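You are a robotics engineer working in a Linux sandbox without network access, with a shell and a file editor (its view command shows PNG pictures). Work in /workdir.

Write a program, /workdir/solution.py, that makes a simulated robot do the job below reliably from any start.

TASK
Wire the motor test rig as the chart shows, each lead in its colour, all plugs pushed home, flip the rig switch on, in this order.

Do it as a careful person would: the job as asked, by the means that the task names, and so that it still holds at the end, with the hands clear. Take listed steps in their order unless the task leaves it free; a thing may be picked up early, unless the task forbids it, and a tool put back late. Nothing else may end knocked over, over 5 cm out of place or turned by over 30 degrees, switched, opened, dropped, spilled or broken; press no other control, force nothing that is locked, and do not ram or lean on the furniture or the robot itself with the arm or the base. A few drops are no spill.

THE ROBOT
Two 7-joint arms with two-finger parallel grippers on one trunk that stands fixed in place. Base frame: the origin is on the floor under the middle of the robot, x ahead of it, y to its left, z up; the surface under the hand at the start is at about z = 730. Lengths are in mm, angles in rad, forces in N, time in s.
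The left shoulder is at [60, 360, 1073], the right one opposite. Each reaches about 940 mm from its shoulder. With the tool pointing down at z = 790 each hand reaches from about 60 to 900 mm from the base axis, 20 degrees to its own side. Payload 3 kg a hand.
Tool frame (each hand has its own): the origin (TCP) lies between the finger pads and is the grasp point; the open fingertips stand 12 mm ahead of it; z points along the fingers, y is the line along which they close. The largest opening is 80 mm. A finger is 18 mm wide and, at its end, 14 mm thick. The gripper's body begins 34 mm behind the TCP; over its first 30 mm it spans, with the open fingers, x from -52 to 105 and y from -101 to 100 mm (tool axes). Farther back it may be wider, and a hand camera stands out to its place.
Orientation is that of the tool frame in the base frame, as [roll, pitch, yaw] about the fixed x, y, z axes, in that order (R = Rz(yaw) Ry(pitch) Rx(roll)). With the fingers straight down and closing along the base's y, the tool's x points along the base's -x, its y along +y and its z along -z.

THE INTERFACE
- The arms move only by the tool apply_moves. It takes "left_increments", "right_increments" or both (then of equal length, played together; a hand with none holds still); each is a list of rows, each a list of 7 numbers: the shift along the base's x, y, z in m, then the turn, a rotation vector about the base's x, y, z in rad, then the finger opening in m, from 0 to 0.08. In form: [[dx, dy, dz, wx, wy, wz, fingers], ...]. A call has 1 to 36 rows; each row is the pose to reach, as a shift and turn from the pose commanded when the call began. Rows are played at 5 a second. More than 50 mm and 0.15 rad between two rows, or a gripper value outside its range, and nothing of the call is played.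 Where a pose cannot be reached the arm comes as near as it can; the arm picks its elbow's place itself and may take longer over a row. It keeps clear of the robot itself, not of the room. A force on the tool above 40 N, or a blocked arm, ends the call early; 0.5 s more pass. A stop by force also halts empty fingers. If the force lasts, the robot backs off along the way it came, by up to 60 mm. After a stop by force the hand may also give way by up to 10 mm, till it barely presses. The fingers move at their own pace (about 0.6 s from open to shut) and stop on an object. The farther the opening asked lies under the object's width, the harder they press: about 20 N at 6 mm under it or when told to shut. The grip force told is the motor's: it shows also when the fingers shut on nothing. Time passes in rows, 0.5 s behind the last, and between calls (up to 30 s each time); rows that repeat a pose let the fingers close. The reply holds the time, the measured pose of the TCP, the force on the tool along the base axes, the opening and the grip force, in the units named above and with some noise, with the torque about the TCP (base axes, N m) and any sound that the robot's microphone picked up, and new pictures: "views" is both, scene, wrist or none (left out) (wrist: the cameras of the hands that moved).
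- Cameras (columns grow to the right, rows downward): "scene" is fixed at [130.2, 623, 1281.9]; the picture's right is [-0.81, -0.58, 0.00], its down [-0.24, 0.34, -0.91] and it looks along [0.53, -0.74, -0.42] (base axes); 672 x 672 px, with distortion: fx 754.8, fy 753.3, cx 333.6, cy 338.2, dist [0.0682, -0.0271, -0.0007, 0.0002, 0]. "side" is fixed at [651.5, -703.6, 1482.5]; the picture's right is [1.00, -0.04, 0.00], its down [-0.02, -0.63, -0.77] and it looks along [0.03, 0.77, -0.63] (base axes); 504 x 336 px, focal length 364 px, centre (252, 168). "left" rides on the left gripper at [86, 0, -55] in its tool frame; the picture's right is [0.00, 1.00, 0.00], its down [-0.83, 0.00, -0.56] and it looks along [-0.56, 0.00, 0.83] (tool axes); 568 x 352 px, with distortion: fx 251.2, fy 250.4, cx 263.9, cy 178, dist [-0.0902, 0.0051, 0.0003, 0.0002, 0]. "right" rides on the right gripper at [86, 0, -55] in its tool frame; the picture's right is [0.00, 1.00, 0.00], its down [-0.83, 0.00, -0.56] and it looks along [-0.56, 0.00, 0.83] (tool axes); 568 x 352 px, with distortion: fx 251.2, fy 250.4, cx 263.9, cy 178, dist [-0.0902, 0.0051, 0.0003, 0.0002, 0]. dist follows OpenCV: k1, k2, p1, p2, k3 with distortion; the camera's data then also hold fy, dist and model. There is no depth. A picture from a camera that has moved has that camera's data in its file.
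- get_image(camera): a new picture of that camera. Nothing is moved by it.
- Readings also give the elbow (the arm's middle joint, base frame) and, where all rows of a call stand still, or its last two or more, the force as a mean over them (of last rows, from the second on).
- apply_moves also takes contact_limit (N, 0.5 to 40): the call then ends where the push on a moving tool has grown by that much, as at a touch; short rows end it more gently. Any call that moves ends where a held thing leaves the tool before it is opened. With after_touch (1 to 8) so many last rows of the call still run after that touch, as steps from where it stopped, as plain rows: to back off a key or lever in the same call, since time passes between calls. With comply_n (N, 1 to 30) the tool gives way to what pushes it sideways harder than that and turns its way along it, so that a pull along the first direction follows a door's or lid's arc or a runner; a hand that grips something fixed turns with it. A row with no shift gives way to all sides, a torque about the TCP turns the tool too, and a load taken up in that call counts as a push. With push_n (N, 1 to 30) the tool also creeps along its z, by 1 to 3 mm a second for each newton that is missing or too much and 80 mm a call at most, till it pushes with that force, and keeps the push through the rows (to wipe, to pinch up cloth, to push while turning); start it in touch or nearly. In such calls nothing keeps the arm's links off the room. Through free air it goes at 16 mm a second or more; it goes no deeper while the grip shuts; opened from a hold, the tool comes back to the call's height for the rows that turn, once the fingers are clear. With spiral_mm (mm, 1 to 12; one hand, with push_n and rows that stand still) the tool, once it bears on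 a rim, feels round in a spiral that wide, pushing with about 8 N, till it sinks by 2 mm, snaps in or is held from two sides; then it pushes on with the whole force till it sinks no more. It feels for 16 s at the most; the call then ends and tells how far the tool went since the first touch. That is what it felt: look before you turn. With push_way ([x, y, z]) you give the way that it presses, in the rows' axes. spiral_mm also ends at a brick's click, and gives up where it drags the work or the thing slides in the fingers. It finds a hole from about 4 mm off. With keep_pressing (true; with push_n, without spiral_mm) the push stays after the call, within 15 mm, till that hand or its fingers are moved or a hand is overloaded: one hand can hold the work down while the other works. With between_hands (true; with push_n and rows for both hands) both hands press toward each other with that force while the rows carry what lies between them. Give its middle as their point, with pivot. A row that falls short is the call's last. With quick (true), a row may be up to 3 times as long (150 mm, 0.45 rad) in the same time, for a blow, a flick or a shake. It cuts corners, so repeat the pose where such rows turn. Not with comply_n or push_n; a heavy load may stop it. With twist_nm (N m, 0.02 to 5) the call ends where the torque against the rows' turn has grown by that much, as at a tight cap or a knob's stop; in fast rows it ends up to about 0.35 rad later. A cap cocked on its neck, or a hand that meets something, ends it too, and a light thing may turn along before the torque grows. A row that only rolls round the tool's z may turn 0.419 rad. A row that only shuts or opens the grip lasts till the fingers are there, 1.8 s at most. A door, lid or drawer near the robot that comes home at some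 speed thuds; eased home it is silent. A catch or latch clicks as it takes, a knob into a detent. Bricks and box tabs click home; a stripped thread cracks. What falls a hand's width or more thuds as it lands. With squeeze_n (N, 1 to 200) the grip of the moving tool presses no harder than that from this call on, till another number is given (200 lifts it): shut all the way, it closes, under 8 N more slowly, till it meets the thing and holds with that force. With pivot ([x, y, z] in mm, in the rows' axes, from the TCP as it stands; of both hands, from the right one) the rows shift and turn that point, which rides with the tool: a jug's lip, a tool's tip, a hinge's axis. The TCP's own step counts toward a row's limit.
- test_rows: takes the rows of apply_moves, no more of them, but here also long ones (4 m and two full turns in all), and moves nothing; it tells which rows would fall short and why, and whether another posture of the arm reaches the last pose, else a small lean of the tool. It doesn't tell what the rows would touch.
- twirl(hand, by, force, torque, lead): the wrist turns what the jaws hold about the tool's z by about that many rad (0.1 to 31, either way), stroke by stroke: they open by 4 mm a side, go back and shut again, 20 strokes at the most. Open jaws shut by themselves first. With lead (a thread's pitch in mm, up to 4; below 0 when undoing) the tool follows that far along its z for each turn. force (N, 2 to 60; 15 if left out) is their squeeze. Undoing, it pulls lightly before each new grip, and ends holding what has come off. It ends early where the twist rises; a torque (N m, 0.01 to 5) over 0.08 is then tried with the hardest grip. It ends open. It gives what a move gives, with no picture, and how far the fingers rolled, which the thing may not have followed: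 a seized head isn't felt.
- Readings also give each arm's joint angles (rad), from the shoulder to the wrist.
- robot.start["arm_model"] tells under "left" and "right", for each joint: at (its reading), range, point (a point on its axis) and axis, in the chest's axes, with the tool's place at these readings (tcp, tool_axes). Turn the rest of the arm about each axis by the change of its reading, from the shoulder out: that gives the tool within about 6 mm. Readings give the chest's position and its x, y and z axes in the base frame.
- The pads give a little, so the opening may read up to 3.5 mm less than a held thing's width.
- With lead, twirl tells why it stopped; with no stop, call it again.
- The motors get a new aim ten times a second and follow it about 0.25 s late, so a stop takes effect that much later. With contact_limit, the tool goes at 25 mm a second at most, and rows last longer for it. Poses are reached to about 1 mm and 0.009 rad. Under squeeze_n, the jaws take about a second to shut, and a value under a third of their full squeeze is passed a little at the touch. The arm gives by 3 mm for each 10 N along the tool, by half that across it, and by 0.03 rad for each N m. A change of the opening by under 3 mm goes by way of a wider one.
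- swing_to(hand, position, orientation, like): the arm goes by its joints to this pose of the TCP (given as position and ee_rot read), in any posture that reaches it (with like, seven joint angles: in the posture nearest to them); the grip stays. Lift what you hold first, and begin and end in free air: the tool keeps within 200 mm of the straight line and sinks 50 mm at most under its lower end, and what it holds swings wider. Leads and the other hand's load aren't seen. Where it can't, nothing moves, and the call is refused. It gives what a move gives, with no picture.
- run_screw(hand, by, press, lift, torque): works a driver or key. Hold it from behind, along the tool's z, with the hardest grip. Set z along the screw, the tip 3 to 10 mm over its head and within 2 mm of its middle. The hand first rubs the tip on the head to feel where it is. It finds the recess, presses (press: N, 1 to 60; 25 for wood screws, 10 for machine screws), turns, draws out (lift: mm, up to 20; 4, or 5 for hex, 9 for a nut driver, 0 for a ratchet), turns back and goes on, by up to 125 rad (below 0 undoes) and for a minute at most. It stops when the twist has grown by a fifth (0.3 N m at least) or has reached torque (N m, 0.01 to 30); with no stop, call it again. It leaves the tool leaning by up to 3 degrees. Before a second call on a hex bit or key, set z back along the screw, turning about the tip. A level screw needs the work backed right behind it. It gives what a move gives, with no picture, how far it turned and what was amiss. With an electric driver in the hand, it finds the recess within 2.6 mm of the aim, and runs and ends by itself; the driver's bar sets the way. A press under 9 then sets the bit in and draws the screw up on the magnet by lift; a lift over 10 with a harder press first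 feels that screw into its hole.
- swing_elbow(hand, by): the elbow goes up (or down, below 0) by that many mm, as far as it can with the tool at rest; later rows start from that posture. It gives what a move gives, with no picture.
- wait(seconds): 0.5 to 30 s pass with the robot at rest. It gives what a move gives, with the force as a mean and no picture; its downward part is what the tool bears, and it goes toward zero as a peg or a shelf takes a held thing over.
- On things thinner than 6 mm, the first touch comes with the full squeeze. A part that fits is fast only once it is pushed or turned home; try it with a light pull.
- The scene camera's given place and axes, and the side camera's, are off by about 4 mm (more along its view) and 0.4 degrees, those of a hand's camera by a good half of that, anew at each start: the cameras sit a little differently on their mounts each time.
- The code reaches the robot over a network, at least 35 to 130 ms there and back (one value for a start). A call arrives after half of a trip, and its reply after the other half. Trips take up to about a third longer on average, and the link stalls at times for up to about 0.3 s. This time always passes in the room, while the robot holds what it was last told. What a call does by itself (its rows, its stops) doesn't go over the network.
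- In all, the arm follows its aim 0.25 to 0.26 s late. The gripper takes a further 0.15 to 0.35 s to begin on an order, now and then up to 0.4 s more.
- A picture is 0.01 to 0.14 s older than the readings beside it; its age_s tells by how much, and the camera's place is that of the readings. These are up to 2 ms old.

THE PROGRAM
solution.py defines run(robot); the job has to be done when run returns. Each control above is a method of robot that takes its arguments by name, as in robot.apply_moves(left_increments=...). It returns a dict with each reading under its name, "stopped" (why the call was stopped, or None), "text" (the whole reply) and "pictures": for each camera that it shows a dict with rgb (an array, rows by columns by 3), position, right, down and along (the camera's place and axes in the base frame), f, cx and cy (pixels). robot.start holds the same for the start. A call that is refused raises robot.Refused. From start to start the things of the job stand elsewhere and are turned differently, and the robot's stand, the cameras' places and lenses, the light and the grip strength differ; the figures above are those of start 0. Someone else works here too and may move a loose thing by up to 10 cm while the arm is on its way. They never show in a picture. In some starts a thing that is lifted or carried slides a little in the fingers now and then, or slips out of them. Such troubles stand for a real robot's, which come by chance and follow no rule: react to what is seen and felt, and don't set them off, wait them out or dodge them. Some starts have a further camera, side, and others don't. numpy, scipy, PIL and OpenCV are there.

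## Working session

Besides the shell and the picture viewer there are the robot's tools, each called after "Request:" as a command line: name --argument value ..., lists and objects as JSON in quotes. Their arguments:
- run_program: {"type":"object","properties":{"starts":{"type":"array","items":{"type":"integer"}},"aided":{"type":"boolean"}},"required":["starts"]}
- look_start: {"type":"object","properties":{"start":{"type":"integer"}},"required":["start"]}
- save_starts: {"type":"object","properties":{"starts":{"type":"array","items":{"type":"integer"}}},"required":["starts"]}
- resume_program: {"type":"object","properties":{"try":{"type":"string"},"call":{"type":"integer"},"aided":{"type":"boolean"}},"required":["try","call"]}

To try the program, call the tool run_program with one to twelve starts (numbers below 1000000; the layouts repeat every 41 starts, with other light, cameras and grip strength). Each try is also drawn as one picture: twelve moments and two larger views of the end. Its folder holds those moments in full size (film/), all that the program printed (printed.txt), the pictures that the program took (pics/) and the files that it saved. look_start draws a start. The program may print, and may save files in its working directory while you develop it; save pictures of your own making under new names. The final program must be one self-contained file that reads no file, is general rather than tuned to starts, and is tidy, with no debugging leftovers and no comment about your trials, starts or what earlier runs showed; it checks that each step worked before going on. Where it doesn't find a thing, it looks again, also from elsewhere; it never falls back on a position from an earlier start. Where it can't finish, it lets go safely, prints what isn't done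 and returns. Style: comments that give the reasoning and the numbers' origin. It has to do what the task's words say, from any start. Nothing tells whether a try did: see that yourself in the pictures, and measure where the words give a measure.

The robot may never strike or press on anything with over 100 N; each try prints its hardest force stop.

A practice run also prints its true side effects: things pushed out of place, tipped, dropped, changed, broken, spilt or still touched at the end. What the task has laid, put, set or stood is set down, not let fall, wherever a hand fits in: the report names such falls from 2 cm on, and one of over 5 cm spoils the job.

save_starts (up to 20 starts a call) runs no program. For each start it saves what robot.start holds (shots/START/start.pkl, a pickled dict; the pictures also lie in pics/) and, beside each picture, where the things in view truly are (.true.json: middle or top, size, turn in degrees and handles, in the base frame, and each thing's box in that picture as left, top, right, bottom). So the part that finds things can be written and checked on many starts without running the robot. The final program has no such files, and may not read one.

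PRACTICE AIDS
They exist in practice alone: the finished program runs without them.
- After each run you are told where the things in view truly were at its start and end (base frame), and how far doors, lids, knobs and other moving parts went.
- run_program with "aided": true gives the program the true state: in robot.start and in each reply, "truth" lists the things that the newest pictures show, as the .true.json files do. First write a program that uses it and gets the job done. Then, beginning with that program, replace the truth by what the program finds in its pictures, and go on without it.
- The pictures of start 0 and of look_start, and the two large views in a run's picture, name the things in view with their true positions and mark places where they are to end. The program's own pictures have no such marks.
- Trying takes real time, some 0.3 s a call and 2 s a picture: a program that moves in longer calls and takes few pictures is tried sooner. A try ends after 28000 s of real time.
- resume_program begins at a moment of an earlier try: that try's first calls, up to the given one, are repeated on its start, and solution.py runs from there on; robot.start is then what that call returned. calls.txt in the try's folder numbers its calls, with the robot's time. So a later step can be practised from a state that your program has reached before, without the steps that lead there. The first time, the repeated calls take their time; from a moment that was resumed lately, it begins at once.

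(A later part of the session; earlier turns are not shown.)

View /workdir/tmp/chart113.png

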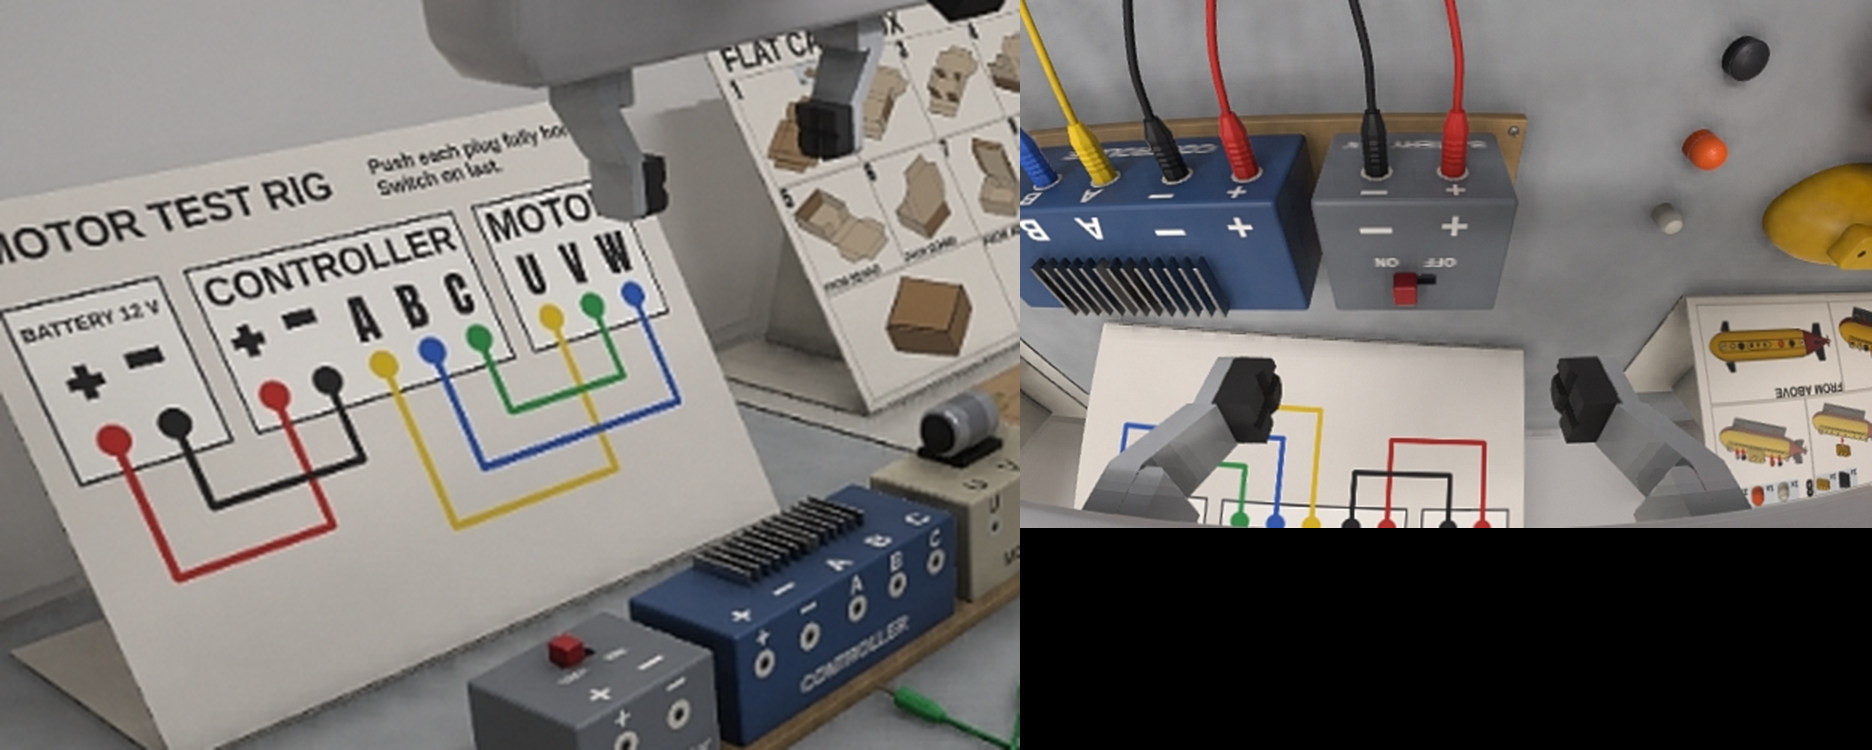

